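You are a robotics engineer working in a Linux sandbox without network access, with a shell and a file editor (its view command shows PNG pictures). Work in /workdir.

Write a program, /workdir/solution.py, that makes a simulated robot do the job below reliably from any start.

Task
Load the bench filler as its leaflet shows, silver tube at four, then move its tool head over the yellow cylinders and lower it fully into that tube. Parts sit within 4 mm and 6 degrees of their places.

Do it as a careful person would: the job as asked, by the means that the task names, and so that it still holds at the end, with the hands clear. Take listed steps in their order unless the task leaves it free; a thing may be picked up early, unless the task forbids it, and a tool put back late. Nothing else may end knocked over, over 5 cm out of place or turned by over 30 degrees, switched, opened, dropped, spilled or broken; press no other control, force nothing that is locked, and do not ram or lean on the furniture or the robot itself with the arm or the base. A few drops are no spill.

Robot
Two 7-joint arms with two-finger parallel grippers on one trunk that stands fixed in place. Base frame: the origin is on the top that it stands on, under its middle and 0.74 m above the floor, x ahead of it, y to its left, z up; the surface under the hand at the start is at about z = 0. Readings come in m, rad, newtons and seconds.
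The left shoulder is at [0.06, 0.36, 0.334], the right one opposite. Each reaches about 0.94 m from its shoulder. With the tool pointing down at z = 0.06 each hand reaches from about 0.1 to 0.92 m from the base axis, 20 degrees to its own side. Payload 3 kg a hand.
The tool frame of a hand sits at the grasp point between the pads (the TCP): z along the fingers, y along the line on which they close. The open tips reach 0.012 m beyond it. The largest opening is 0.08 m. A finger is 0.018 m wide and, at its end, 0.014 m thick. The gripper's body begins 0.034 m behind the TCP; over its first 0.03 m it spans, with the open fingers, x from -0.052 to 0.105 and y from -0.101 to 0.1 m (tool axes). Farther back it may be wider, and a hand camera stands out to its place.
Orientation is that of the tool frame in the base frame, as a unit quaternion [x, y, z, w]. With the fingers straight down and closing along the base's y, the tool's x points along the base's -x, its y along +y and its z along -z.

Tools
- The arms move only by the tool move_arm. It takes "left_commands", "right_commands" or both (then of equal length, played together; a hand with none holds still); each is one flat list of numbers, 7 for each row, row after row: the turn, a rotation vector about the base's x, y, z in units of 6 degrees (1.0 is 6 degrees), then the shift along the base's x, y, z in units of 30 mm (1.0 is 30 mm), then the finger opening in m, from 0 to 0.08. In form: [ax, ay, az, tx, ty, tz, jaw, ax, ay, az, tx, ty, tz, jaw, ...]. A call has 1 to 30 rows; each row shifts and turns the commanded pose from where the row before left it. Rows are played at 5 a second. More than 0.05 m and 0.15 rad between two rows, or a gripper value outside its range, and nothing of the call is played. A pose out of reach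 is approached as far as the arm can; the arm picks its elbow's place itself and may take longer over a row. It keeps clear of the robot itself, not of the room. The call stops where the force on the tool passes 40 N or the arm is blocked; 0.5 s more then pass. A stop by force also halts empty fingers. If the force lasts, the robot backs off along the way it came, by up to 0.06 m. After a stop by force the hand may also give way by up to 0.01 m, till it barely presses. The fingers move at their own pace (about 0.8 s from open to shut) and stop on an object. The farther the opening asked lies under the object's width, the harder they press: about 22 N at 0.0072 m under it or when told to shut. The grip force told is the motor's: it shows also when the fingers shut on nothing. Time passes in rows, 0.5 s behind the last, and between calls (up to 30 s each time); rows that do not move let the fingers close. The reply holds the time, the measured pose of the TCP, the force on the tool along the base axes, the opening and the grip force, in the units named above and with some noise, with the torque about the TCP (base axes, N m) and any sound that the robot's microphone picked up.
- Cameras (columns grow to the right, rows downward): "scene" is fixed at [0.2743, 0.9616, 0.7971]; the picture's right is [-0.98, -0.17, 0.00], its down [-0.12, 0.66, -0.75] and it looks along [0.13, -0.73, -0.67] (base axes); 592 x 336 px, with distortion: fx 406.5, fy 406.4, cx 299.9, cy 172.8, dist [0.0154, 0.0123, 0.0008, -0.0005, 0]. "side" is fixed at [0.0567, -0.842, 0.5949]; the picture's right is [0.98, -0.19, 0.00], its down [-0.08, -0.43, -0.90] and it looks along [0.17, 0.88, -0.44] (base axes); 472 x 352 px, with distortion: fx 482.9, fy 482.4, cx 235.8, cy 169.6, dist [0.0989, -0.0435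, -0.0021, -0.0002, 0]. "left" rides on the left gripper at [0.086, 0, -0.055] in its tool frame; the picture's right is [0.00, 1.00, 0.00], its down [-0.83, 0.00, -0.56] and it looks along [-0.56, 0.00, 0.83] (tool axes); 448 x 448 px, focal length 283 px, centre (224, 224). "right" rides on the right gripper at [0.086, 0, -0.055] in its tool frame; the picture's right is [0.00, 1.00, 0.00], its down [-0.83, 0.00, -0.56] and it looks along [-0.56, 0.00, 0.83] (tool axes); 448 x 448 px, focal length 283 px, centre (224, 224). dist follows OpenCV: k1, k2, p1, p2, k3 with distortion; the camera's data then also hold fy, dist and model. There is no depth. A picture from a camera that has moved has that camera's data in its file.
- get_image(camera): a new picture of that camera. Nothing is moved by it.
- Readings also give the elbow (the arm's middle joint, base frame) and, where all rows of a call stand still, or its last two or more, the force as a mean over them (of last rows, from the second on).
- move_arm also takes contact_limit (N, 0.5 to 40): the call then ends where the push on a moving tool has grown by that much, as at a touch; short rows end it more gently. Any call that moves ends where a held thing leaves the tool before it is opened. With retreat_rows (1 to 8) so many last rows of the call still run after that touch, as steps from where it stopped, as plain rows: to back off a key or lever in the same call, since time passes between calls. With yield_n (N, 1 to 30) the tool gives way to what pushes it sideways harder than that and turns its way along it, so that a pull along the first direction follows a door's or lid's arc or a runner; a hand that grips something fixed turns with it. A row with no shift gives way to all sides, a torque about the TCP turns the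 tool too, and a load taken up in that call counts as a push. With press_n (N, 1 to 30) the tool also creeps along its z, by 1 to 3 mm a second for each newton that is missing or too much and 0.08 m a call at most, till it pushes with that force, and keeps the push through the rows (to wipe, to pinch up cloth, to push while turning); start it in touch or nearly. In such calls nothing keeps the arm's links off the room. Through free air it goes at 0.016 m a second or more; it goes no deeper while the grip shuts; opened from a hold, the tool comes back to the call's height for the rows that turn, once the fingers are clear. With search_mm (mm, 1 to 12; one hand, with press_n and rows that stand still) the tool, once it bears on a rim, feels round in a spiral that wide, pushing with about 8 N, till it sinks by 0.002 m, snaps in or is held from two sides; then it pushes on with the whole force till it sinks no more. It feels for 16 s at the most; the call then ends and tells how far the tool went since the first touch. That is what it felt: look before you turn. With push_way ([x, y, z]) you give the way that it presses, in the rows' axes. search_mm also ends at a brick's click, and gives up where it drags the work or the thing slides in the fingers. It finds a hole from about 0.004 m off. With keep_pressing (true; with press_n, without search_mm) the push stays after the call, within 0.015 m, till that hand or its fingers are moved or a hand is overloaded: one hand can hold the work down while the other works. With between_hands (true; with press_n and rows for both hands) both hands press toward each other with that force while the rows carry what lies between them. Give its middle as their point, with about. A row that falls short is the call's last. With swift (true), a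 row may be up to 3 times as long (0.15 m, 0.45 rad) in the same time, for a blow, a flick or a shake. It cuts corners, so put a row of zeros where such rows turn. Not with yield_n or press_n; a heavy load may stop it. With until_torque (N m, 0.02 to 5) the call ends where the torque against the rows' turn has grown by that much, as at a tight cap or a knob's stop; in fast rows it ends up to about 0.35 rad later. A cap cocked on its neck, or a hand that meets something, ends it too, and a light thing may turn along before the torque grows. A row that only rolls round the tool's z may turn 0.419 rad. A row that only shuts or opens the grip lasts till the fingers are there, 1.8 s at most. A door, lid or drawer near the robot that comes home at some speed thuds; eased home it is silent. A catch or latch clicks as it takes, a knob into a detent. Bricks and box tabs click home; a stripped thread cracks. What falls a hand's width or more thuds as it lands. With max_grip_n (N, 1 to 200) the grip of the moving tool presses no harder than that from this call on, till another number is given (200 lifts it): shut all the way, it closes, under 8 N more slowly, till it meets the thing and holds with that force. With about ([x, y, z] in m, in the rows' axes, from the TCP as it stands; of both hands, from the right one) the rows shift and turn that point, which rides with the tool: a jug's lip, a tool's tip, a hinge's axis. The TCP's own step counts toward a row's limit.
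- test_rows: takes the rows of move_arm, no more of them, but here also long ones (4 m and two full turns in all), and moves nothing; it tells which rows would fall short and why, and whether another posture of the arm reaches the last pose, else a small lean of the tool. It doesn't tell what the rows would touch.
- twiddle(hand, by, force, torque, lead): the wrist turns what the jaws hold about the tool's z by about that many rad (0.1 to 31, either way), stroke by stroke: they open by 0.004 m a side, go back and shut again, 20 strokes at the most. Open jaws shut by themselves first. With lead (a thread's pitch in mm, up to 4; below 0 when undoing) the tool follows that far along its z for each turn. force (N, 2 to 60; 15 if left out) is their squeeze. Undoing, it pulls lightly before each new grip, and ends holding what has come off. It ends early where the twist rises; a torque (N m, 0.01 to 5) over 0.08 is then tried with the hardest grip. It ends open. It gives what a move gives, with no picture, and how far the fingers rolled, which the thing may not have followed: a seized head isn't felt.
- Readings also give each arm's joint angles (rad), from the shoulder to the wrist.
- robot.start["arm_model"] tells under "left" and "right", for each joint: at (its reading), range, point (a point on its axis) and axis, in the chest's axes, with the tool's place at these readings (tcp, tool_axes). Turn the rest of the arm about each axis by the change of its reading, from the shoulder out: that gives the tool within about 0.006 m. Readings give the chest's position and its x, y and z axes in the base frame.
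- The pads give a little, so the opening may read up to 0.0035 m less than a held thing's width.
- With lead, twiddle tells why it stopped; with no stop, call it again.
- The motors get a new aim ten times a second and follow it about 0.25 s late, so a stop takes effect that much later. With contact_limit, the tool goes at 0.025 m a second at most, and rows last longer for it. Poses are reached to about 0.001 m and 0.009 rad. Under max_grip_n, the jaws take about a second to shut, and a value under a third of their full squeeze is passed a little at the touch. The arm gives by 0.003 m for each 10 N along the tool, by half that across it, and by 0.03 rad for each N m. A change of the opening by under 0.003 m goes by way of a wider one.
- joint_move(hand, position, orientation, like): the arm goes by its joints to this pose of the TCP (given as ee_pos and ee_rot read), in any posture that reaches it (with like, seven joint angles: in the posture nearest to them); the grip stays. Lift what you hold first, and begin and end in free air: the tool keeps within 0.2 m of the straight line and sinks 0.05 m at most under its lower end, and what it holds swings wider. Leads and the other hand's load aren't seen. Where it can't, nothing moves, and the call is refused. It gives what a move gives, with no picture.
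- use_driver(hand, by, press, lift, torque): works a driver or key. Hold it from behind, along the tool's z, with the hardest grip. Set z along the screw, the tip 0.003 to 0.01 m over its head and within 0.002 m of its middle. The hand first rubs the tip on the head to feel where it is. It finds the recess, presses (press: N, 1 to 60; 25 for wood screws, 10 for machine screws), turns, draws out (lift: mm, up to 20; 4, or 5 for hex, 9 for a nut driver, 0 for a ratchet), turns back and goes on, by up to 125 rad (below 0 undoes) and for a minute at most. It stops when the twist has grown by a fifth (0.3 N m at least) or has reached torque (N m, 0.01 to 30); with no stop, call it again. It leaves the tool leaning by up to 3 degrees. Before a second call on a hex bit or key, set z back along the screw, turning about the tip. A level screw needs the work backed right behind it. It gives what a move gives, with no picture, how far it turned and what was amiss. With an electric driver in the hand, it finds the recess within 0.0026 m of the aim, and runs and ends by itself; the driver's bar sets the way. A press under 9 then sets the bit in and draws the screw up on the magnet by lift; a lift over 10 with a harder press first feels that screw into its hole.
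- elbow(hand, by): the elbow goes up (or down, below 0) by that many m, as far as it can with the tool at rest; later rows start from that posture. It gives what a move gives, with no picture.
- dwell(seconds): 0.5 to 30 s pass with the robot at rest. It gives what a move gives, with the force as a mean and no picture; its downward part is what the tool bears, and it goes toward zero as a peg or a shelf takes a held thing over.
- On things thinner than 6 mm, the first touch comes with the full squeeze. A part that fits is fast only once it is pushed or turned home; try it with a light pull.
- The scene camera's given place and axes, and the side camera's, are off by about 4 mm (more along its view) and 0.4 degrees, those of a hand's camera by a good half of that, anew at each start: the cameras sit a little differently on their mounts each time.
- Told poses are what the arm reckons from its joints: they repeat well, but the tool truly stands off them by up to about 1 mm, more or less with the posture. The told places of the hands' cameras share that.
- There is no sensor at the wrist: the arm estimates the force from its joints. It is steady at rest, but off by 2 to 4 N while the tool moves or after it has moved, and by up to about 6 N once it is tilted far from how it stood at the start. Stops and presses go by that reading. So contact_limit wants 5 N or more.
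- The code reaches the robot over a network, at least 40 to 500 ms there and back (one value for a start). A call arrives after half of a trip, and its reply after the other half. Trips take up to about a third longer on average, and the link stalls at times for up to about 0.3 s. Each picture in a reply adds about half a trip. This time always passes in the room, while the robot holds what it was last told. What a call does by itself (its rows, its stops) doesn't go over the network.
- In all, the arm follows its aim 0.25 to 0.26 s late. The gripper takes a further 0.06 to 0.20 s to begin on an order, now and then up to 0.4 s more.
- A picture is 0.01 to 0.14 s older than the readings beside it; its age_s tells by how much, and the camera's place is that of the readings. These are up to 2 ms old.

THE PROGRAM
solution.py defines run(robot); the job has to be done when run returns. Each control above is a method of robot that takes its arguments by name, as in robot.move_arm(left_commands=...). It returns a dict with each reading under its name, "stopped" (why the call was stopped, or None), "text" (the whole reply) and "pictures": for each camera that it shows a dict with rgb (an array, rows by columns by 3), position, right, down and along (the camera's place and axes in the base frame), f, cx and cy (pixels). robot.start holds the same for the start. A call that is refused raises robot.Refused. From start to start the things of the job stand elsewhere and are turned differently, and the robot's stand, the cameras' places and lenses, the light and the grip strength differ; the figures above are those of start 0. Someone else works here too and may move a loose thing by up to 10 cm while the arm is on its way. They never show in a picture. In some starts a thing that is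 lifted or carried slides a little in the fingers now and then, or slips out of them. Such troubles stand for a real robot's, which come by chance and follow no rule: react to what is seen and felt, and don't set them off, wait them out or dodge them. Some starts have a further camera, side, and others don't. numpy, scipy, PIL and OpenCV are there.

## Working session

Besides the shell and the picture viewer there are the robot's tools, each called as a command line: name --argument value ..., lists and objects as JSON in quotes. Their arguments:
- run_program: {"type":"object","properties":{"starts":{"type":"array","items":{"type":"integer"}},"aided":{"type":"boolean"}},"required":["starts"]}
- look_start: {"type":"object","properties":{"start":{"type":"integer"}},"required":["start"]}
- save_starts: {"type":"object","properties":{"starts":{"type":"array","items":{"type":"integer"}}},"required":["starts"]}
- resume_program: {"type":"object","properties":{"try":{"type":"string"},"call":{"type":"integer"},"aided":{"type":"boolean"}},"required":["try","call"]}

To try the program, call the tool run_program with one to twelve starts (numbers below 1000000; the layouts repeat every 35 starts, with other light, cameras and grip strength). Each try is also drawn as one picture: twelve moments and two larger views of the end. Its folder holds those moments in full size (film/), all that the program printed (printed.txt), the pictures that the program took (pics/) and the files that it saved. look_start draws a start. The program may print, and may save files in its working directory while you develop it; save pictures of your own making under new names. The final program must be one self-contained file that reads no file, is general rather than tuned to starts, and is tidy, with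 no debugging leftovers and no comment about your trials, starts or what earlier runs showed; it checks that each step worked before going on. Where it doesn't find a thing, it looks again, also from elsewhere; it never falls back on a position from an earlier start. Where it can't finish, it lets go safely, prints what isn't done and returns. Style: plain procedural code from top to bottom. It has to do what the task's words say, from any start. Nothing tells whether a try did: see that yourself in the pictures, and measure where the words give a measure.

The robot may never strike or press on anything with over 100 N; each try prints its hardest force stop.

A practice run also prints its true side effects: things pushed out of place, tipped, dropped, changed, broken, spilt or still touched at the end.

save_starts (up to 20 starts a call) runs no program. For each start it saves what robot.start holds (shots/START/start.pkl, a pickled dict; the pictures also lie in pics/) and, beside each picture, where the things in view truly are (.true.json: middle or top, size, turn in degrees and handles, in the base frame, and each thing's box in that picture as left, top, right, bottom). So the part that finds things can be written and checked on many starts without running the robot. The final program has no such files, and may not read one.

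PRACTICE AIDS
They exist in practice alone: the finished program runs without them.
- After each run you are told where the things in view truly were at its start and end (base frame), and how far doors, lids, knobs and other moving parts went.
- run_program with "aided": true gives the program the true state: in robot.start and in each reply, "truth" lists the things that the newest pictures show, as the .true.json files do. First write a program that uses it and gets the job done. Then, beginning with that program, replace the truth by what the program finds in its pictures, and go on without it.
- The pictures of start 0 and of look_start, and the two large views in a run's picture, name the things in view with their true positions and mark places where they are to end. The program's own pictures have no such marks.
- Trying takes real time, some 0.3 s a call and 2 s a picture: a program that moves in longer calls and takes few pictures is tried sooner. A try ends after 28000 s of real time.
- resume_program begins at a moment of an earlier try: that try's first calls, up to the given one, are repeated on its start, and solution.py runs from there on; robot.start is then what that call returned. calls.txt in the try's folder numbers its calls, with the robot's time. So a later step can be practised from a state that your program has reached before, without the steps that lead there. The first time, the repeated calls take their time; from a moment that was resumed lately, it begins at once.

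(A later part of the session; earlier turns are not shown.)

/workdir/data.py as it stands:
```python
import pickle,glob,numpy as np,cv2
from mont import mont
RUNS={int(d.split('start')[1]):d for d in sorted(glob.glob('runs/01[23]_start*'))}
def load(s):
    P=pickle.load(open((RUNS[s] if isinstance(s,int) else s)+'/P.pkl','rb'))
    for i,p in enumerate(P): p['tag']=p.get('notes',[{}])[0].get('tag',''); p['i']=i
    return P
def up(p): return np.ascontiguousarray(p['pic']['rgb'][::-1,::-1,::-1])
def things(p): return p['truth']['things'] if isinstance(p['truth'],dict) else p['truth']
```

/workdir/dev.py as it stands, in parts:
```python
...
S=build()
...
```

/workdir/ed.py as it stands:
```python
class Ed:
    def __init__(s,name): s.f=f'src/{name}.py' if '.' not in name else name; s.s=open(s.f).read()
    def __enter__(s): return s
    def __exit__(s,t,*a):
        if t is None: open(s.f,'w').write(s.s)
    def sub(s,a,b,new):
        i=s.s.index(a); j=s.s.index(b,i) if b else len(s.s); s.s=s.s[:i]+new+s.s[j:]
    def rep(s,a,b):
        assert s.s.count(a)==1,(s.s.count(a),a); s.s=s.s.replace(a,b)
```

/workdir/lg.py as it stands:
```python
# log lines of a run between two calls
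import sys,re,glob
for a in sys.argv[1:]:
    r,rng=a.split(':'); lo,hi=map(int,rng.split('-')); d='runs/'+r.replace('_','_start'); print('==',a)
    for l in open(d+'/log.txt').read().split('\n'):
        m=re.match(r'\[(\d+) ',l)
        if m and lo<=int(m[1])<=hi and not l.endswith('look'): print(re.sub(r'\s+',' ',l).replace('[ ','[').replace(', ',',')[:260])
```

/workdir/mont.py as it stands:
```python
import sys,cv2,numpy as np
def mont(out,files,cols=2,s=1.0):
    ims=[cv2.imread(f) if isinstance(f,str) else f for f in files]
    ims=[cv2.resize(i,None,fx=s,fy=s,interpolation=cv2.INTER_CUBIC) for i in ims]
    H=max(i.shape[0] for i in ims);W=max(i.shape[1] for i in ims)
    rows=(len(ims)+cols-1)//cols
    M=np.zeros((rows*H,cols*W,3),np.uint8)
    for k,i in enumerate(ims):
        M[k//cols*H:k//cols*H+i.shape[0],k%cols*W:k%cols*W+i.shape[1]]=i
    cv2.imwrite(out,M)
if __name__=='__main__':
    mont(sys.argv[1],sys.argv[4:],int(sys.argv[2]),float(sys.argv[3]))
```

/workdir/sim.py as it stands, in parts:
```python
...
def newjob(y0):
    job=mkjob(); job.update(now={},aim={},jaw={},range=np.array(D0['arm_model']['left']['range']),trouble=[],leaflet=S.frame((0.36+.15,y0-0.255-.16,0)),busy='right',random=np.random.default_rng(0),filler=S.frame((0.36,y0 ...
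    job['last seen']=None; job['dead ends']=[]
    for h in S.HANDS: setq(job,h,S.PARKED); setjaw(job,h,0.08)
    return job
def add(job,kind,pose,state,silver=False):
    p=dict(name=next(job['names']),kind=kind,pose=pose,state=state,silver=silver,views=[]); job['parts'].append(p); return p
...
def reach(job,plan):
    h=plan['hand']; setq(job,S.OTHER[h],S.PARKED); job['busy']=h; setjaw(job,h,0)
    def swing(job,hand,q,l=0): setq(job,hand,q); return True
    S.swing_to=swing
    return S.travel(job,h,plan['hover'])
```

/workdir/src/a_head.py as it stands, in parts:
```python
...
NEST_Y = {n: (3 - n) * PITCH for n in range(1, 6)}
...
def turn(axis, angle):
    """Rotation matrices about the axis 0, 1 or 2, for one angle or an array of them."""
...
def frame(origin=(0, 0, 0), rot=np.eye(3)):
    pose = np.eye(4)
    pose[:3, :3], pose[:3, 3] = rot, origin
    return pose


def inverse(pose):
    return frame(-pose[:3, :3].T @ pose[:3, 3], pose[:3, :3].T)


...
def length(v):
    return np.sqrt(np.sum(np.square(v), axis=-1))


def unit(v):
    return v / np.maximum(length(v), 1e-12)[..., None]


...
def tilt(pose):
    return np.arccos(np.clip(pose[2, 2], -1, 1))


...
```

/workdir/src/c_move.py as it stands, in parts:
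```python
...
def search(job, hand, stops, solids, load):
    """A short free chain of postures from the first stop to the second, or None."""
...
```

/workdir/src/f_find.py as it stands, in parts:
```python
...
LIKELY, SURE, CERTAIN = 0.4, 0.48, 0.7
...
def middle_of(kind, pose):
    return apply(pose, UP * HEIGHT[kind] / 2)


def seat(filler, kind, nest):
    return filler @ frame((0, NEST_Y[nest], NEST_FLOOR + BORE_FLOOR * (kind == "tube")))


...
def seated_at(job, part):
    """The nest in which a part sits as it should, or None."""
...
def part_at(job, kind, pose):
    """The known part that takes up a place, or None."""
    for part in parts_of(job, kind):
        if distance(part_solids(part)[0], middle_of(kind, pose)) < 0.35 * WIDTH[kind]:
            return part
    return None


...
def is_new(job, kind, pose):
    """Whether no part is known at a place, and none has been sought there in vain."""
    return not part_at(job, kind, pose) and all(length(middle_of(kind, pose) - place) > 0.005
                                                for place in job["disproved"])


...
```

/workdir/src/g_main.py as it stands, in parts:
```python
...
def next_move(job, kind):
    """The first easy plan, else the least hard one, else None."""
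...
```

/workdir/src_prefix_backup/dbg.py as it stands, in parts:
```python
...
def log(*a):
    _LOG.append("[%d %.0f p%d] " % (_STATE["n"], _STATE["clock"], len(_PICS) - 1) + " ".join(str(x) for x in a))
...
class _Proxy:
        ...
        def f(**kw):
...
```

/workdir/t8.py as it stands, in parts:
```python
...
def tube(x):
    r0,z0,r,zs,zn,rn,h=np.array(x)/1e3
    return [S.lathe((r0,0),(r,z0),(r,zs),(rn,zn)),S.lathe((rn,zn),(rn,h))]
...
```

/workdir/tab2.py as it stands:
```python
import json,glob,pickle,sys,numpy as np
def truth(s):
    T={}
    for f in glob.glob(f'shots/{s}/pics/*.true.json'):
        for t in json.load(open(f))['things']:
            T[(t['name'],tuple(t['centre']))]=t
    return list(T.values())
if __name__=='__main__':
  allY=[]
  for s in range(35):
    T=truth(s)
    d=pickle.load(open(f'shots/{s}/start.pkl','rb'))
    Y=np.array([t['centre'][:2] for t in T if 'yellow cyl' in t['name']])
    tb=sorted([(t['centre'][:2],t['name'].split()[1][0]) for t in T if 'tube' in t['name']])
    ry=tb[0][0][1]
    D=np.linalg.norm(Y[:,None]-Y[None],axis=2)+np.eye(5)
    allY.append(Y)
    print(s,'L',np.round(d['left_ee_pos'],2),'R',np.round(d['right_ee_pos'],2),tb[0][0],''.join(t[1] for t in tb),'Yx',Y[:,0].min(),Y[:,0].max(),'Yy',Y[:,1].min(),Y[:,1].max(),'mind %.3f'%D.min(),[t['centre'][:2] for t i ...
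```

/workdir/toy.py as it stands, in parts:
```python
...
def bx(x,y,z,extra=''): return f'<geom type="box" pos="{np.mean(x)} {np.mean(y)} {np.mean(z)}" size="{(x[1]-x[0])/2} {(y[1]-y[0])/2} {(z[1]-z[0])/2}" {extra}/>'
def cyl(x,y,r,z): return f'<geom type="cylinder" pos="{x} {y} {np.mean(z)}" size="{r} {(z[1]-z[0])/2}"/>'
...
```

View /workdir/v/a.png

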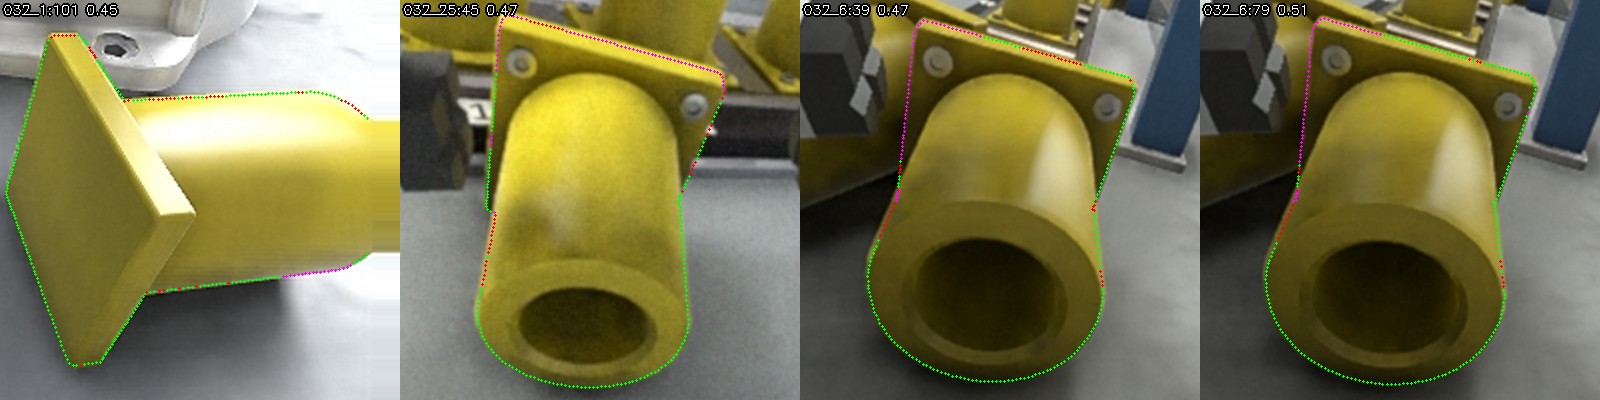

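```bash
cd /workdir; python - <<'E'
from ed import Ed
with Ed('f_find') as e:
    e.rep('''        if found["score"] > (SURE if len(views) == 1 else LIKELY):
''','''        unmoved = kind == "holder" and length(middle_of(kind, found["pose"]) - middle_of(kind, pose)) < 0.004
        if found["score"] + 0.2 * unmoved > (SURE if len(views) == 1 else LIKELY):
''')
    e.rep('''def is_new(job, kind, pose):
    """Whether no part is known at a place, and none has been sought there in vain."""
    return not part_at(job, kind, pose) and all(length(middle_of(kind, pose) - place) > 0.005
                                                for place in job["disproved"])
''','''def is_new(job, part):
    """Whether a part isn't known yet, nor a doubtful one that has been sought there in vain."""
    kind, pose = part["kind"], part["pose"]
    doubted = any(length(middle_of(kind, pose) - place) < 0.005 for place in job["disproved"])
    return not part_at(job, kind, pose) and (not doubted or kind == "holder" and part["score"] > CERTAIN)
''')
    e.rep('is_new(job, "holder", part["pose"])','is_new(job, part)')
    e.rep('is_new(job, "tube", tube["pose"])','is_new(job, tube)')
E
cat t_rec.py; python lg.py 032_1:48-60 032_1:175-235 | grep -v " jm \|REFUSED\|refused\|held share\|target share\|before\|down \|TEXT" | cut -c1-200
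```

```text
# closed-loop recovery test: toy physics for drops and pushes, the real planner
from sim import *
import toy,mujoco,os
from toy2 import cls
from multiprocessing import Pool
def sample(i):
    rng=np.random.default_rng(i); y0=rng.choice([.45,.55,.4,.5,.35],p=np.array([20,7,3,3,2])/35); k=rng.integers(5); nest=5-k
    order=[2,1,3,4,0]; seated=tuple(range(nest+1,6)); racked=order[k+1:]; x=-0.005+(order[k]-2)*0.058; yn=S.NEST_Y[nest]
    side=0.14 if x>0 or rng.random()<0.5 else -0.1
    if i>=1000: side=-0.1
    W=np.array([(x,.375,.08),(side,.34,.13),(side,.2,.13),(0,yn,.11)]); L=np.cumsum([0,*S.length(np.diff(W,axis=0))]); m=toy.model(y0,seated,racked,4e-4,1)
    while True:
        s=rng.uniform(0,L[-1]); j=np.searchsorted(L,s)-1; u=S.unit(W[j+1]-W[j]); p,r=toy.drop(m,W[j]+u*(s-L[j]),u*rng.uniform(0.03,0.2),rng)
        if p[2]>0 and abs(r[2,2])<0.95: return y0,seated,racked,p,r
def sim_push(y0,seated,racked,F,part,plan):
    m=toy.model(y0,seated,racked,4e-4,1,finger=True); d=mujoco.MjData(m); G=S.inverse(F); T=G@part['pose']@S.frame((0,0,.0575))
    wx=lambda R_:np.roll(Rotation.from_matrix(R_).as_quat(),1)
    d.qpos[:3]=T[:3,3]; d.qpos[3:7]=wx(T[:3,:3]); P=G@plan['pose']; d.mocap_quat[0]=d.qpos[10:14]=wx(P[:3,:3]); d.qpos[7:10]=P[:3,3]; n=int(S.length(plan['way'])/0.02/0.01)
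    for k in range(n+150):
        d.mocap_pos[0]=P[:3,3]+plan['way']*min(k/n,1); mujoco.mj_step(m,d,5)
    R_=np.zeros(9); mujoco.mju_quat2Mat(R_,d.qpos[3:7]); return d.qpos[:3].copy(),R_.reshape(3,3)
def pose_of(F,p,r):
    a=r[:,2]; return F@S.laid('tube',p,np.arctan2(a[1],a[0]),np.arccos(a[2]))
def desc(p,r): return f'({100*p[0]:.0f},{100*p[1]:.0f},{100*p[2]:.0f} h{np.degrees(np.arctan2(r[1,2],r[0,2])):.0f}'+(f' t{np.degrees(np.arccos(r[2,2])):.0f})' if abs(r[2,2])>.1 else ')')
def setup(i):
    y0,seated,racked,p,r=sample(i); job=newjob(y0); F=job['filler']; job['busy']='left'; job['carriage']=float(os.environ.get('CAR',0.255))
    for n in range(5): add(job,'holder',S.seat(F,'holder',n+1),'seated')
    for n in seated: add(job,'tube',S.seat(F,'tube',n),'seated',n==4)
    nest=5-len(seated)
    for j,k in enumerate(racked): add(job,'tube',S.rack_slots(job)[k],'seated',nest==5 and j==0)['slot']=k
    return job,add(job,'tube',pose_of(F,p,r),'lying',nest==4),y0,p,r
def one(i):
    t=time.time(); job,part,y0,p,r=setup(i); F=job['filler']; out=[f'{i} {cls(p,r,y0)} y{100*y0:.0f} '+desc(p,r)]; ok=False
    for it in range(16):
        plan=S.next_move(job,'tube')
        if not plan: break
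        if 'carriage' in plan: job['carriage']=plan['carriage']; out.append(f"C{100*plan['carriage']:.0f}"); continue
        h=plan['hand']; job['busy']=h
        if plan['part'] is not part: plan['part']['pose']=plan.get('target',plan['part']['pose']); out.append('.' if 'target' in plan else 'PUSHOTHER'); continue
        if os.environ.get('ROUTE') and not reach(job,plan): out.append('NOROUTE'); continue
        if 'way' in plan:
            tubes=[q for q in S.parts_of(job,'tube') if q is not part]
            p,r=sim_push(y0,[S.seated_at(job,q) for q in tubes],[q['slot'] for q in tubes if not S.seated_at(job,q)],F,part,plan); part['pose']=pose_of(F,p,r)
            out.append(f"P{h[0]}[{100*plan['way'][0]:.0f},{100*plan['way'][1]:.0f}]"+desc(p,r))
            if p[2]<0: break
        else:
            part['pose']=plan['target']; ok=bool(S.seated_at(job,part)); out.append(f"{'N' if ok else 'L' if S.tilt(plan['target'])>1 else 'S'}{h[0]}{plan['cost']:.0f}")
            if ok: break
    if not ok and len(out)>7: out=out[:5]+['...']+out[-2:]
    return ok,('ok ' if ok else 'XX ')+' '.join(out)+f' {time.time()-t:.0f}s'
if __name__=='__main__':
    a=sys.argv[1]; ids=range(*map(int,a.split(':'))) if ':' in a else map(int,a.split(','))
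    R_=[]
    with Pool(2) as P:
        for r in P.imap(one,list(ids)): R_.append(r[0]); print(r[1],flush=True)
    print(sum(R_),len(R_))
== 032_1:48-60
[48 76 p11] forget holder 4 [0.2414 0.051 0.035 ]
[49 77 p11] put plan cost 1.07 [0.99 0.83 0.26 1.46 -0.65 0.68 -2.06]
[50 79 p11] DROP [-0.054 0.024 0.112] [0.3595 0.1948 0.0003]
[55 86 p12] LOST holder [0.3596 0.3462 0.1245] 0.0
== 032_1:175-235
[181 282 p37] locate holder 1 seated 0.91 true [0.36,0.195,0.051] err [-0.1 0.4 0.3] tilt 0.0/0 yaw 0.1
[181 282 p37] CARRY holder 6 right cost 2.69 [0.2666 0.3039 0.0632] [0.3 0.57 -0.77] to [0.3595 0.0428 0.0163] [1.61 0.7 -0.4 2.03 -0.3 -0.24 0.07]
[186 291 p38] locate holder 1 free 0.53 true [0.275,0.3,0.042] err [0.5 -1.7 0.1] tilt 18.3/19 yaw -0.3
[186 291 p38] adjust [1.7 -5.7 4.8] [-0.3 0.9 2.4]
[189 300 p38] forget holder 6 [0.2755 0.2983 0.0421]
[190 301 p38] put plan cost 0.86 [2.31 0.64 -1.18 2.58 0.02 0.09 1.25]
[191 303 p38] DROP [-0.062 0.004 0.162] [0.3595 0.1948 0.0003]
[197 310 p39] LOST holder [0.3602 0.0418 0.1284] 0.0
[203 320 p40] look right [0.3602 0.0418 0.03 ] 0.33
[206 325 p41] look right [0.3595 0.1948 0.0513] 0.32
[208 326 p42] locate holder 1 lying 0.76 true [0.206,0.29,0.026] err [-0.4 -0.2 -1. ] tilt 95.2/95 yaw 0.0
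[208 326 p42] locate holder 1 lying 0.76 true [0.242,0.179,0.026] err [0.2 -1.1 -1. ] tilt 95.2/95 yaw 0.0
[208 326 p42] CARRY holder 8 right cost 2.01 [0.2268 0.195 0.0269] [0.25 0.11 -0.96] to [0.2295 -0.0052 0.0003] [0.66 0.6 0.62 2.12 -1.11 0.59 -3.32]
[214 342 p43] locate holder 1 lying 0.71 true [0.242,0.179,0.026] err [0.7 -2.4 -1. ] tilt 95.2/95 yaw 0.0
[214 342 p43] adjust [0.3 -1.6 0. ] [-0. 0. 0.8]
[216 348 p43] forget holder 8 [0.2427 0.1766 0.025 ]
[217 349 p43] put plan cost 2.34 [-0.81 1.23 1.07 2.68 0.81 0.57 0.39]
[232 373 p46] CARRY holder 8 right cost 1.25 [0.2295 -0.0052 0.0583] [0.04 0.17 -0.98] to [0.3595 0.1188 0.0163] [0.02 0.07 1.04 2.85 -0.15 0.09 -3.26]
```

```bash
cd /workdir; cat toy.py; cat > t71.py <<'E'
# where lost holders came to rest in real runs
from data import *
import re,glob
for d in sorted(glob.glob('runs/0[123]*_start*')):
    try: txt=open(d+'/log.txt').read()
    except: continue
    if 'LOST holder' not in txt: continue
    m=re.search(r'rms \S+ \[([^\]]*)\]',txt)
    if not m: continue
    F=np.array(m[1].split(),float); P=load(d); seen=[]; out=[]; lost=[int(x) for x in re.findall(r'\[(\d+) [^\]]*\] +LOST holder',txt)]
    for p in P:
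        for t in things(p) if p['truth'] else []:
            if 'yellow cyl' not in t['name']: continue
            c=np.array(t['centre'])-F
            if any(np.abs(c-s).max()<0.006 for s in seen): continue
            seen.append(c)
            tcp=min(np.linalg.norm(np.array(p['now'][h+'_ee_pos'])-t['centre'])+(abs(p['now'][h+'_gripper_width']-.045)>.004) for h in('left','right'))
            if any(0<=p['n']-l<25 for l in lost) and tcp>0.05: out.append(f"({100*c[0]:.0f},{100*c[1]:.0f},{100*c[2]:.1f} t{t['tilt']})")
    print(d[5:],'forced' if 'DROP' in txt else '',len(lost),' '.join(out))
E
python t71.py
```

```text
# toy drop model, in the filler frame
import mujoco,numpy as np
def bx(x,y,z,extra=''): return f'<geom type="box" pos="{np.mean(x)} {np.mean(y)} {np.mean(z)}" size="{(x[1]-x[0])/2} {(y[1]-y[0])/2} {(z[1]-z[0])/2}" {extra}/>'
def cyl(x,y,r,z): return f'<geom type="cylinder" pos="{x} {y} {np.mean(z)}" size="{r} {(z[1]-z[0])/2}"/>'
def ring(x,y,r0,r1,z,n=10): return ''.join(f'<geom type="box" pos="{x+(r0+r1)/2*np.cos(a)} {y+(r0+r1)/2*np.sin(a)} {np.mean(z)}" euler="0 0 {a}" size="{(r1-r0)/2} {r1*np.tan(np.pi/n)*.9} {(z[1]-z[0])/2}"/>' for a in np.arange(n)*2*np.pi/n)
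def model(y0,seated=(),racked=(),roll=4e-4,damp=1,finger=False):
    fg='<body name="m" mocap="true"/><body name="f" gravcomp="1"><freejoint/><geom type="box" mass="1" pos="0 0 -0.01" size="0.009 0.014 0.022"/></body>'*finger; eq='<equality><weld body1="m" body2="f"/></equality>'*finger
    oy=y0-0.255; g=bx((-0.5,0.355),(-1.3,0.53),(-0.04,0))+bx((0.355,0.5),(-2,2),(-1,1))+bx((-3,3),(-3,3),(-0.8,-0.74))
    g+=bx((-0.058,0.096),(-0.197,0.305),(0,.006))+bx((-0.053,0.036),(-0.197,0.197),(0,.016))+bx((-0.034,0.036),(-0.197,0.197),(0,.022))+bx((0.066,0.092),(-0.19,0.3),(0.058,0.102))
    g+=bx((0.064,0.096),(-0.197,-0.17),(0,0.111))+bx((0.064,0.096),(0.272,0.302),(0,0.111))+bx((0.042,0.067),(0.243,0.267),(0.05,0.3))+bx((-0.029,0.029),(0.214,0.296),(0.24,0.288))+bx((-0.063,0.045),(0.244,0.266),(0.195,0.22))
    for k in range(5):
        y=(2-k)*0.076; g+=ring(0,y,0.014,0.0225,(0.02,0.086))+cyl(0,y,0.02,(0,0.028))
        if k+1 in seated: g+=cyl(0,y,0.013,(0.028,0.143))
        x=-0.005+(k-2)*0.058; g+=bx((x+0.0155,x+0.029),(0.349,0.401),(0,0.036))+bx((x-0.029,x-0.0155),(0.349,0.401),(0,0.036))
        if k in racked: g+=cyl(x,0.375,0.013,(0.005,0.12))
    g+=bx((-0.15,0.14),(0.349,0.3595),(0,0.036))+bx((-0.15,0.14),(0.3905,0.401),(0,0.036))+bx((-0.15,0.14),(0.349,0.401),(0,0.005))
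    g+=f'<geom type="box" pos="{0.135+0.165*np.sin(.63)+.004} -0.1 {0.165*np.cos(.63)}" euler="0 0.63 0" size="0.004 0.215 0.165"/>'
    g+=bx((0.085,0.2),(-1.1,-0.43),(0,0.05))+bx((-0.22,0.09),(-1.1,-0.5),(0,0.006))+cyl(-0.36,-oy,0.05,(0,0.1))
    for s in(-1,1): g+=cyl(-0.3,s*0.36-oy,0.075,(0.14,0.3))
    return mujoco.MjModel.from_xml_string(f'''<mujoco><compiler angle="radian"/><option timestep="0.002" cone="elliptic"/><default><geom condim="6" friction="0.6 0.002 {roll}" solref="0.008 {damp}"/></default>
    <worldbody>{g}<body><freejoint/><inertial pos="0 0 -0.003" mass="0.02" diaginertia="2.4e-5 2.4e-5 3e-6"/><geom type="cylinder" size="0.013 0.0575"/></body>{fg}</worldbody>{eq}</mujoco>''')
def drop(m,p,v,rng,w=0.6):
    d=mujoco.MjData(m); d.qpos[:3]=np.add(p,(0,0,0.0575)); t=rng.normal(0,0.01,2); d.qpos[3:]=(1,*t/2,0); d.qvel[:3]=v; d.qvel[3:5]=rng.normal(0,w,2)
    for k in range(40):
        mujoco.mj_step(m,d,150)
        if np.abs(d.qvel[:3]).max()<0.002 and np.abs(d.qvel[3:]).max()<0.1 or d.qpos[2]<-0.1: break
    R=np.zeros(9); mujoco.mju_quat2Mat(R,d.qpos[3:]); return d.qpos[:3].copy(),R.reshape(3,3)
if __name__=='__main__':
    import time; rng=np.random.default_rng(0)
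    for roll in(2e-5,1e-4):
      for damp in(0.3,0.6,1):
        m=model(0.45,roll=roll,damp=damp); out=[]; t=time.time()
        for h in(0.03,0.05,0.12):
            R=[drop(m,(-0.15,-0.25,h),(0,0.08,0),rng) for _ in range(30)]; D=np.array([np.hypot(p[0]+.15,p[1]+.25) for p,r in R if r[2,2]<0.9] or [0])
            out.append(f'h{h} stand {np.mean([r[2,2]>0.9 for p,r in R]):.2f} d {np.percentile(D,[25,50,85]).round(2)}')
        print(roll,damp,out,round(time.time()-t,1))
014_start0  2 (-14,13,2.6 t95) (-9,-21,4.2 t17)
017_start5  2 
018_start5  1 (-8,-25,3.6 t0)
018_start9  2 (-7,-6,4.5 t20) (-13,-37,3.5 t0)
022_start17  1 (-29,-19,3.5 t0)
022_start22  1 
022_start5  2 (7,-30,3.5 t0)
029_start8 forced 1 (-5,-39,3.5 t0)
030_start49  1 (4,-35,3.5 t0)
030_start51  1 (-16,17,2.5 t96) (-2,-33,3.5 t0)
030_start59  1 (-2,-36,3.5 t0)
031_start48  1 (-4,-27,3.5 t0)
031_start51  4 (-16,-16,3.5 t0) (-0,0,5.1 t0) (7,-30,3.5 t0) (-4,-41,3.5 t0)
031_start61  1 (-0,-13,5.7 t0) (-0,-8,5.1 t0)
031_start65  1 (1,-25,3.5 t0)
032_start1 forced 4 (-14,9,2.6 t95) (-8,11,4.2 t19) (-2,-9,5.7 t0) (-12,-2,2.6 t95) (-15,10,2.6 t95)
032_start10 forced 5 (1,1,4.6 t92) (-0,1,4.5 t89) (1,-8,5.7 t0) (-10,-20,3.5 t0) (-13,-11,2.6 t95)
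032_start12 forced 5 (-14,9,2.5 t96) (-12,-0,2.6 t95) (-4,-29,3.5 t0) (-13,-44,2.5 t96) (-4,-41,2.6 t95) (-2,-40,3.5 t0)
032_start14 forced 5 (-14,1,2.5 t96) (-16,-10,3.5 t0) (-10,-3,2.7 t97) (-15,2,2.5 t96) (-12,-8,2.6 t95) (-14,-11,2.5 t96)
032_start20 forced 5 (-14,-9,3.5 t0) (1,-25,3.5 t0) (-12,-9,3.5 t0) (-11,-15,3.5 t0) (-6,-28,2.6 t95)
032_start25 forced 4 (-11,14,2.6 t95) (1,-28,2.6 t95) (-2,-35,3.5 t0) (-2,-18,5.7 t0)
032_start3 forced 5 (4,-31,3.5 t0) (3,-26,3.5 t0) (-2,-5,5.7 t0) (-19,-13,3.5 t0) (-19,-25,3.5 t0) (2,-29,2.5 t96)
032_start6 forced 4 (0,25,3.2 t95) (2,28,3.2 t95) (2,-35,2.6 t95) (-3,-32,2.6 t95) (-4,-31,2.6 t95)
```

```bash
cd /workdir; cat > t_rech.py <<'E'
# closed-loop recovery test for holders: toy physics for drops and pushes, the real planner
from sim import *
import toy,mujoco,os
from toy import bx,cyl
from multiprocessing import Pool
def model(y0,seated,car=0.255,finger=False):
    fg='<body name="m" mocap="true"/><body name="f" gravcomp="1"><freejoint/><geom type="box" mass="1" pos="0 0 -0.01" size="0.009 0.014 0.022"/></body>'*finger; eq='<equality><weld body1="m" body2="f"/></equality>'*finger
    g=bx((-0.5,0.355),(-1.3,0.53),(-0.04,0))+bx((0.355,0.5),(-2,2),(-1,1))
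    g+=bx((-0.055,0.096),(-0.204,0.299),(0,.006))+bx((-0.053,0.036),(-0.197,0.197),(0,.016))+bx((0.066,0.092),(-0.19,0.3),(0.058,0.102))
    g+=bx((-0.036,-0.031),(-.197,.197),(0,.022))+bx((0.031,0.036),(-.197,.197),(0,.022))
    for k in range(6): y=(k-2.5)*.076; g+=bx((-.035,.035),(y-.007,y+.007),(0,.022))
    g+=bx((0.064,0.096),(-0.2,-0.178),(0,0.111))+bx((0.064,0.096),(0.274,0.299),(0,0.111))+bx((0.042,0.067),(car-.012,car+.012),(0.05,0.3))
    for k in range(5):
        if k+1 in seated: g+=cyl(0,(2-k)*.076,.0225,(0.016,0.086))
        g+=cyl(-0.005+(k-2)*0.058,0.375,0.013,(0.005,0.12))
    g+=bx((-0.15,0.14),(0.349,0.401),(0,0.036))
    oy=y0-.255; g+=cyl(-0.3,0.36-oy,0.085,(0,0.3))
    return mujoco.MjModel.from_xml_string(f'''<mujoco><compiler angle="radian"/><option timestep="0.002" cone="elliptic"/><default><geom condim="6" friction="0.6 0.002 0.0004" solref="0.008 1"/></default>
    <worldbody>{g}<body><freejoint/><geom type="box" pos="0 0 -.0302" size="0.028 0.028 0.0048" density="1000"/><geom type="cylinder" pos="0 0 .0048" size="0.0225 0.0302" density="620"/></body>{fg}</worldbody>{eq}</mujoco>''')
wx=lambda R_:np.roll(Rotation.from_matrix(R_).as_quat(),1)
def state(d):
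    R_=np.zeros(9); mujoco.mju_quat2Mat(R_,d.qpos[3:7]); return d.qpos[:3].copy(),R_.reshape(3,3)
def sample(i):
    rng=np.random.default_rng(i); y0=rng.choice([.45,.55,.4,.5,.35],p=np.array([20,7,3,3,2])/35)
    while True:
        nest=rng.integers(1,6); seated=tuple(range(1,nest)); m=model(y0,seated); d=mujoco.MjData(m)
        a=np.array([rng.uniform(-.2,.08),rng.uniform(-.4,-.22),.09]); b=np.array([0,S.NEST_Y[nest],.1]); s=rng.uniform(0,.6)
        if s>S.length(b-a): continue
        u=S.unit(b-a); d.qpos[:3]=a+u*s; d.qpos[3:]=wx(S.turn(2,rng.uniform(0,2))@S.turn(0,rng.normal(0,.08))); d.qvel[:3]=u*rng.uniform(.05,.22); d.qvel[3:]=rng.normal(0,.6,3)
        mujoco.mj_step(m,d,1200); p,r=state(d)
        if r[2,2]<0.98 and p[2]>0: return y0,seated,p,r
def sim_push(y0,seated,job,part,plan):
    m=model(y0,seated,job['carriage'],True); d=mujoco.MjData(m); G=S.inverse(job['filler']); T=G@part['pose']@S.frame((0,0,.035))
    d.qpos[:3]=T[:3,3]+[0,0,.001]; d.qpos[3:7]=wx(T[:3,:3]); P=G@plan['pose']; d.mocap_quat[0]=d.qpos[10:14]=wx(P[:3,:3]); d.qpos[7:10]=P[:3,3]; n=int(S.length(plan['way'])/0.02/0.01); f=np.zeros(6); hard=0; k=0
    for it in range(n+100):
        d.mocap_pos[0]=P[:3,3]+plan['way']*min(k/n,1); mujoco.mj_step(m,d,5); tot=0
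        for j in range(d.ncon):
            if m.ngeom-1 in d.contact[j].geom: mujoco.mj_contactForce(m,d,j,f); tot+=f[0]
        hard+=tot>8; k+=hard<15
    d.mocap_pos[0]=d.qpos[7:10]=(0,0,1); mujoco.mj_step(m,d,500)
    return *state(d),hard>=15
def pose_of(F,p,r): return F@S.frame(p,r)@S.frame((0,0,-.035))
def desc(p,r): return f'({100*p[0]:.0f},{100*p[1]:.0f},{100*p[2]:.0f} h{np.degrees(np.arctan2(r[1,2],r[0,2])):.0f}'+(f' t{np.degrees(np.arccos(min(1,r[2,2]))):.0f})' if abs(r[2,2]+.09)>.06 else ')')
def setup(i):
    y0,seated,p,r=sample(i); job=newjob(y0); F=job['filler']; job['lookouts']=[]
    for n in seated: add(job,'holder',S.seat(F,'holder',n),'seated')
    return job,add(job,'holder',pose_of(F,p,r),'lying'),y0,seated,p,r
def one(i):
    t=time.time(); job,part,y0,seated,p,r=setup(i); F=job['filler']; out=[f'{i} y{100*y0:.0f} n{len(seated)} '+desc(p,r)]; ok=False
    for it in range(10):
        plan=S.next_move(job,'holder')
        if not plan: break
        if 'carriage' in plan: job['carriage']=plan['carriage']; out.append(f"C{100*plan['carriage']:.0f}"); continue
        h=plan['hand']; job['busy']=h
        if os.environ.get('ROUTE') and not reach(job,plan): out.append('NOROUTE'); continue
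        if 'way' in plan:
            p,r,blocked=sim_push(y0,seated,job,part,plan); part['pose']=pose_of(F,p,r)
            if blocked: job['trouble'].append((h,plan['hover']))
            out.append(f"P{h[0]}[{100*plan['way'][0]:.0f},{100*plan['way'][1]:.0f}]"+'!'*int(blocked)+desc(p,r))
            if p[2]<0: break
        else:
            part['pose']=plan['target']; ok=bool(S.seated_at(job,part)); out.append(f"{'N' if ok else 'L' if S.tilt(plan['target'])>1 else 'S'}{h[0]}{plan['cost']:.0f}")
            if ok: break
    if not ok and len(out)>7: out=out[:5]+['...']+out[-2:]
    return ok,('ok ' if ok else 'XX ')+' '.join(out)+f' {time.time()-t:.0f}s'
if __name__=='__main__':
    a=sys.argv[1]; ids=range(*map(int,a.split(':'))) if ':' in a else map(int,a.split(','))
    R_=[]
    with Pool(2) as P:
        for r in P.imap(one,list(ids)): R_.append(r[0]); print(r[1],flush=True)
    print(sum(R_),len(R_))
E
timeout 560 python t_rech.py 0:40
```

```text
ok 0 y55 n4 (2,-24,4 h-46 t27) Nr1 1s
ok 1 y45 n0 (-11,-15,3 h-169) Nr3 1s
ok 2 y45 n2 (-6,-26,3 h-126) Nl4 1s
ok 3 y45 n0 (-5,2,5 h180 t19) Nr1 1s
ok 4 y35 n2 (-12,-16,3 h-167) Nl3 1s
ok 5 y40 n1 (-11,-2,3 h-179) Nr3 1s
ok 6 y45 n0 (-7,-17,5 h180 t20) Nr1 1s
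ok 7 y55 n3 (6,-26,3 h-69) Nr3 1s
ok 8 y45 n0 (-11,-20,3 h-178) Nr3 1s
ok 9 y50 n0 (-13,-9,3 h-179) Nr3 1s
ok 10 y35 n4 (-0,-26,3 h-71) Nl4 0s
ok 11 y45 n0 (-11,-13,3 h-164) Nr3 1s
ok 12 y45 n4 (0,-26,3 h-76) Nl4 0s
ok 13 y50 n4 (-1,-26,3 h-105) Nl4 0s
ok 14 y40 n3 (-5,-28,3 h-105) Nr3 1s
ok 15 y55 n2 (-3,-23,4 h-75 t31) Nr1 1s
ok 16 y45 n0 (-9,-1,4 h-171 t17) Nr2 1s
ok 17 y40 n0 (1,-25,3 h-68) Nr3 1s
ok 18 y45 n3 (-0,-29,3 h-90) Nr3 1s
ok 19 y45 n1 (-9,-19,4 h165 t20) Nr1 1s
ok 20 y45 n1 (-13,-7,3 h-175) Nr3 1s
ok 21 y40 n1 (-10,-23,3 h-157) Nl3 1s
ok 22 y45 n0 (-11,-2,3 h-173) Nr3 2s
ok 23 y55 n1 (4,-28,3 h-88) Nl3 1s
ok 24 y45 n2 (-5,-18,5 h-180 t19) Nr1 1s
ok 25 y45 n3 (4,-23,4 h-71 t29) Nl2 1s
ok 26 y45 n1 (-10,-15,3 h169) Nr3 1s
ok 27 y55 n0 (-12,-9,3 h176) Sr2 Nr1 4s
ok 28 y40 n4 (4,-27,3 h-68) Nl4 0s
ok 29 y45 n4 (-9,-27,3 h-126) Nl4 0s
ok 30 y45 n4 (-11,-18,3 h-175) Nr3 0s
ok 31 y50 n0 (-12,-7,3 h-160) Nr3 2s
ok 32 y45 n0 (-0,-2,6 h81 t12) Nr1 1s
ok 33 y45 n4 (-2,-22,5 h-90 t32) Nr1 1s
ok 34 y45 n0 (-11,1,3 h-178) Nr4 1s
ok 35 y45 n2 (-4,-4,6 h180 t19) Nr1 1s
ok 36 y45 n1 (-13,-8,3 h158) Nr3 1s
ok 37 y55 n3 (-12,-11,3 h-173) Nr4 1s
ok 38 y45 n1 (-12,4,3 h172) Sr2 Nr1 4s
ok 39 y45 n2 (2,-27,3 h-63) Nr3 1s
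40 40
```

```bash
cd /workdir; sed -i 's/if r\[2,2\]<0.98 and p\[2\]>0: return/if r[2,2]<0.98 and p[2]>0 and (i<1000 or p[1]>0.05 and r[2,2]<.5): return/; s/d.qvel\[3:\]=rng.normal(0,.6,3)/d.qvel[3:]=rng.normal(0,.6+1.5*(i>=1000),3)/' t_rech.py; timeout 560 python t_rech.py 1000:1030
```

```text
ok 1000 y45 n0 (-11,6,3 h176) Sl3 Nr2 9s
ok 1001 y55 n0 (-11,10,3 h164) Ll4 Nl3 16s
ok 1002 y45 n0 (-11,6,3 h-172) Sl2 Nr2 15s
ok 1003 y45 n0 (1,13,4 h75) Pr[0,12]!(0,14,4 h99 t101) Pr[-2,12]!(-0,15,4 h89 t101) Pl[0,8]!(-0,15,4 h90 t101) Pl[-0,12]!(-0,15,4 h90 t101) C4 Pl[-8,0]!(-2,15,5 h88) Pl[-4,0]!(-3,15,5 h84) Sl4 C26 Nr2 71s
ok 1004 y45 n0 (-12,5,3 h154) Lr2 Nr3 7s
ok 1005 y45 n0 (-11,8,3 h168) Lr2 Nr3 3s
ok 1006 y45 n0 (-11,8,3 h-180) Lr2 Nr3 3s
ok 1007 y45 n0 (-11,8,3 h123) Sl3 Nr2 13s
ok 1008 y45 n0 (-11,8,3 h-172) Sl2 Nr2 6s
ok 1009 y45 n0 (-12,5,3 h-180) Sl2 Nr2 7s
ok 1010 y45 n0 (-11,6,3 h-179) Sl3 Nr2 11s
ok 1011 y45 n0 (-11,7,3 h176) Lr2 Nr3 3s
ok 1012 y45 n0 (-11,11,3 h-171) Ll3 Nr3 9s
ok 1013 y40 n0 (-11,7,3 h-177) Sr2 Nr1 7s
ok 1014 y45 n0 (-11,5,3 h161) Lr2 Nr3 4s
ok 1015 y45 n0 (-11,9,3 h170) Lr2 Nr3 6s
ok 1016 y45 n0 (-11,6,3 h180) Sl3 Nr2 8s
ok 1017 y50 n0 (-11,9,3 h-176) Ll3 Nl3 4s
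ok 1018 y55 n0 (-11,5,3 h174) Ll3 Nl3 8s
ok 1019 y45 n0 (-11,7,3 h-176) Sl2 Nr2 3s
ok 1020 y55 n0 (-11,8,3 h-174) Ll3 Nl3 4s
ok 1021 y45 n0 (-11,5,3 h175) Sl3 Nr2 11s
ok 1022 y45 n1 (-11,5,3 h-173) Sl3 Nr2 7s
ok 1023 y45 n0 (-11,8,3 h175) Lr2 Nr3 3s
ok 1024 y45 n0 (-11,8,3 h169) Lr2 Nr3 6s
ok 1025 y40 n0 (-11,7,3 h-177) Sr2 Nr1 7s
ok 1026 y45 n0 (-10,6,3 h163) Lr2 Nr3 4s
ok 1027 y45 n0 (-11,12,3 h175) Lr2 Nr3 6s
ok 1028 y40 n0 (-11,7,3 h-164) Nr4 4s
ok 1029 y40 n0 (-10,7,3 h-169) Nr5 3s
30 30
```

```bash
cd /workdir; python - <<'E'
s=open('t_rech.py').read()
s=s.replace("""    while True:
        nest=""","""    if i>=2000:
        while True:
            m=model(y0,()); d=mujoco.MjData(m); tray=i>=3000
            d.qpos[:3]=(rng.uniform(-.02,.03),rng.uniform(-.15,.27),.052) if tray else (rng.uniform(-.175,-.11),rng.uniform(.05,.2),.027)
            d.qpos[3:]=wx(S.turn(2,rng.uniform(0,6.3) if tray else rng.normal(2.8,.6))@S.turn(1,1.66)); mujoco.mj_step(m,d,800); p,r=state(d)
            if abs(r[2,2])<.7: return y0,(),p,r
    while True:
        nest=""")
open('t_rech.py','w').write(s)
E
timeout 570 python t_rech.py 2000:2020
```

```text
ok 2000 y55 n0 (-13,5,3 h162) Ll4 Nl3 4s
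ok 2001 y45 n0 (-16,12,3 h120) Pr[3,1](-15,13,3 h134) Pl[3,3](-14,14,3 h152) C4 Ll4 C26 Nl3 21s
ok 2002 y50 n0 (-11,15,3 h151) C4 Ll3 C26 Nl3 8s
ok 2003 y45 n0 (-12,15,3 h-135) Ll5 Nl3 4s
ok 2004 y55 n0 (-16,19,3 h173) Ll4 Nl3 4s
ok 2005 y55 n0 (-14,17,3 h167) Ll4 Nl3 4s
ok 2006 y50 n0 (-14,10,3 h-161) Ll4 Nl2 4s
ok 2007 y55 n0 (-14,8,3 h172) Pl[-0,-12](-16,-0,3 h134) Pl[3,3](-14,1,3 h152) Ll5 Nl3 18s
ok 2008 y50 n0 (-13,18,3 h154) Ll4 Nr4 4s
ok 2009 y45 n0 (-14,20,3 h139) Pl[3,3](-12,22,3 h157) Ll4 Nr3 8s
ok 2010 y45 n0 (-14,10,3 h145) C4 Ll3 C26 Nr3 6s
ok 2011 y55 n0 (-16,15,3 h135) Pl[4,-1](-14,14,3 h109) Pl[0,4](-14,17,3 h98) Nl4 20s
ok 2012 y45 n0 (-17,10,3 h145) Pr[-7,-10](-23,5,3 h96) Pr[12,-0](-14,6,3 h133) Lr3 Nr3 18s
ok 2013 y45 n0 (-16,8,3 h133) C4 Ll4 C26 Nr3 6s
ok 2014 y50 n0 (-13,9,3 h148) C4 Ll3 C26 Nl3 6s
XX 2015 y45 n0 (-16,17,3 h135) Pl[-2,-2](-17,16,3 h119) Pl[-2,4](-19,19,3 h123) 25s
ok 2016 y35 n0 (-15,9,3 h178) Sr2 Nr1 3s
ok 2017 y50 n0 (-14,17,3 h92) Ll5 Nl3 7s
ok 2018 y45 n0 (-16,19,3 h123) Pr[-3,-2](-17,18,3 h107) C4 Pl[3,-6](-17,14,3 h68) Pl[-0,-12](-20,4,3 h29) Pr[6,-11](-18,-4,3 h-37) C26 Nl4 34s
ok 2019 y45 n0 (-15,10,3 h126) Ll5 Nr3 4s
19 20
```

```bash
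cd /workdir; timeout 570 python t_rech.py 3000:3016
```

```text
ok 3000 y45 n0 (-0,3,5 h71) Pr[-4,-11]!(-1,1,5 h92) Sr3 Nr2 20s
ok 3001 y50 n0 (2,20,5 h-101 t62) Nr6 6s
ok 3002 y45 n0 (1,11,5 h150) Sl2 Nr2 3s
ok 3003 y45 n0 (2,9,4 h-111 t101) Pr[0,12]!(1,15,5 h-89) Pl[-4,-0]!(-1,14,5 h-107) Nr5 13s
ok 3004 y40 n0 (2,4,5 h-149) Nr3 1s
ok 3005 y45 n0 (2,1,4 h-107 t101) Pr[-4,-11]!(2,0,5 h-110) Pr[-12,0]!(-1,1,5 h-110) Nl4 15s
ok 3006 y45 n0 (-1,13,5 h123) Sl3 Nr2 4s
ok 3007 y45 n0 (-32,39,3 h0) Nl4 1s
XX 3008 y40 n0 (2,-1,5 h-83) Pr[1,-12]!(2,-7,4 h-102 t101) Pr[-3,-12]!(1,-8,4 h-90 t101) Pl[0,-12]!(1,-8,4 h-90 t101) Pl[0,-12]!(2,-8,4 h-90 t101) ... Pl[-0,-12]!(1,-7,4 h-90 t101) Pl[0,-12]!(1,-8,4 h-90 t101) 90s
ok 3009 y40 n0 (-1,17,5 h11) C4 Lr3 C26 Nr3 6s
ok 3010 y45 n0 (-1,5,4 h37 t101) Pr[-7,10](-6,8,4 h-20 t72) Nr3 9s
ok 3011 y40 n0 (1,-9,5 h-163) Nr3 1s
ok 3012 y45 n0 (-1,-15,5 h136) Nr3 1s
ok 3013 y45 n0 (-0,9,5 h68) Pr[-5,-11]!(-2,1,5 h86) Sr3 Nr2 19s
ok 3014 y55 n0 (-2,1,4 h1) Lr2 Nr3 3s
ok 3015 y45 n0 (-1,25,3 h127) C4 Sl3 C26 Nr2 11s
15 16
```

```bash
cd /workdir && cat mk.sh && wc -l src/*.py && ./mk.sh final && wc -l solution.py && python -m pyflakes solution.py
```

```text
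#!/bin/bash
cd /workdir
if [ "$1" = final ]; then cat src/{a_head,b_kin,c_move,d_plan,e_see,f_find,g_main}.py | grep -v '#DBG' > solution.py
else cat src/{a_head,b_kin,c_move,d_plan,e_see,f_find,g_main}.py ${1:+src/$1.py} src/dbg.py > solution.py; fi
python -c "import solution" && (python -m pyflakes solution.py 2>/dev/null; wc -l solution.py)
   116 src/a_head.py
   308 src/b_kin.py
   231 src/c_move.py
   288 src/d_plan.py
    54 src/dbg.py
   311 src/e_see.py
    68 src/exp1.py
    53 src/exp10.py
    26 src/exp11.py
    57 src/exp2.py
   108 src/exp3.py
    26 src/exp4.py
    17 src/exp5.py
    18 src/exp6.py
    25 src/exp7.py
    25 src/exp8.py
    22 src/exp9.py
   442 src/f_find.py
   552 src/g_main.py
  2747 total
2205 solution.py
2205 solution.py
python3.13: No module named pyflakes
```

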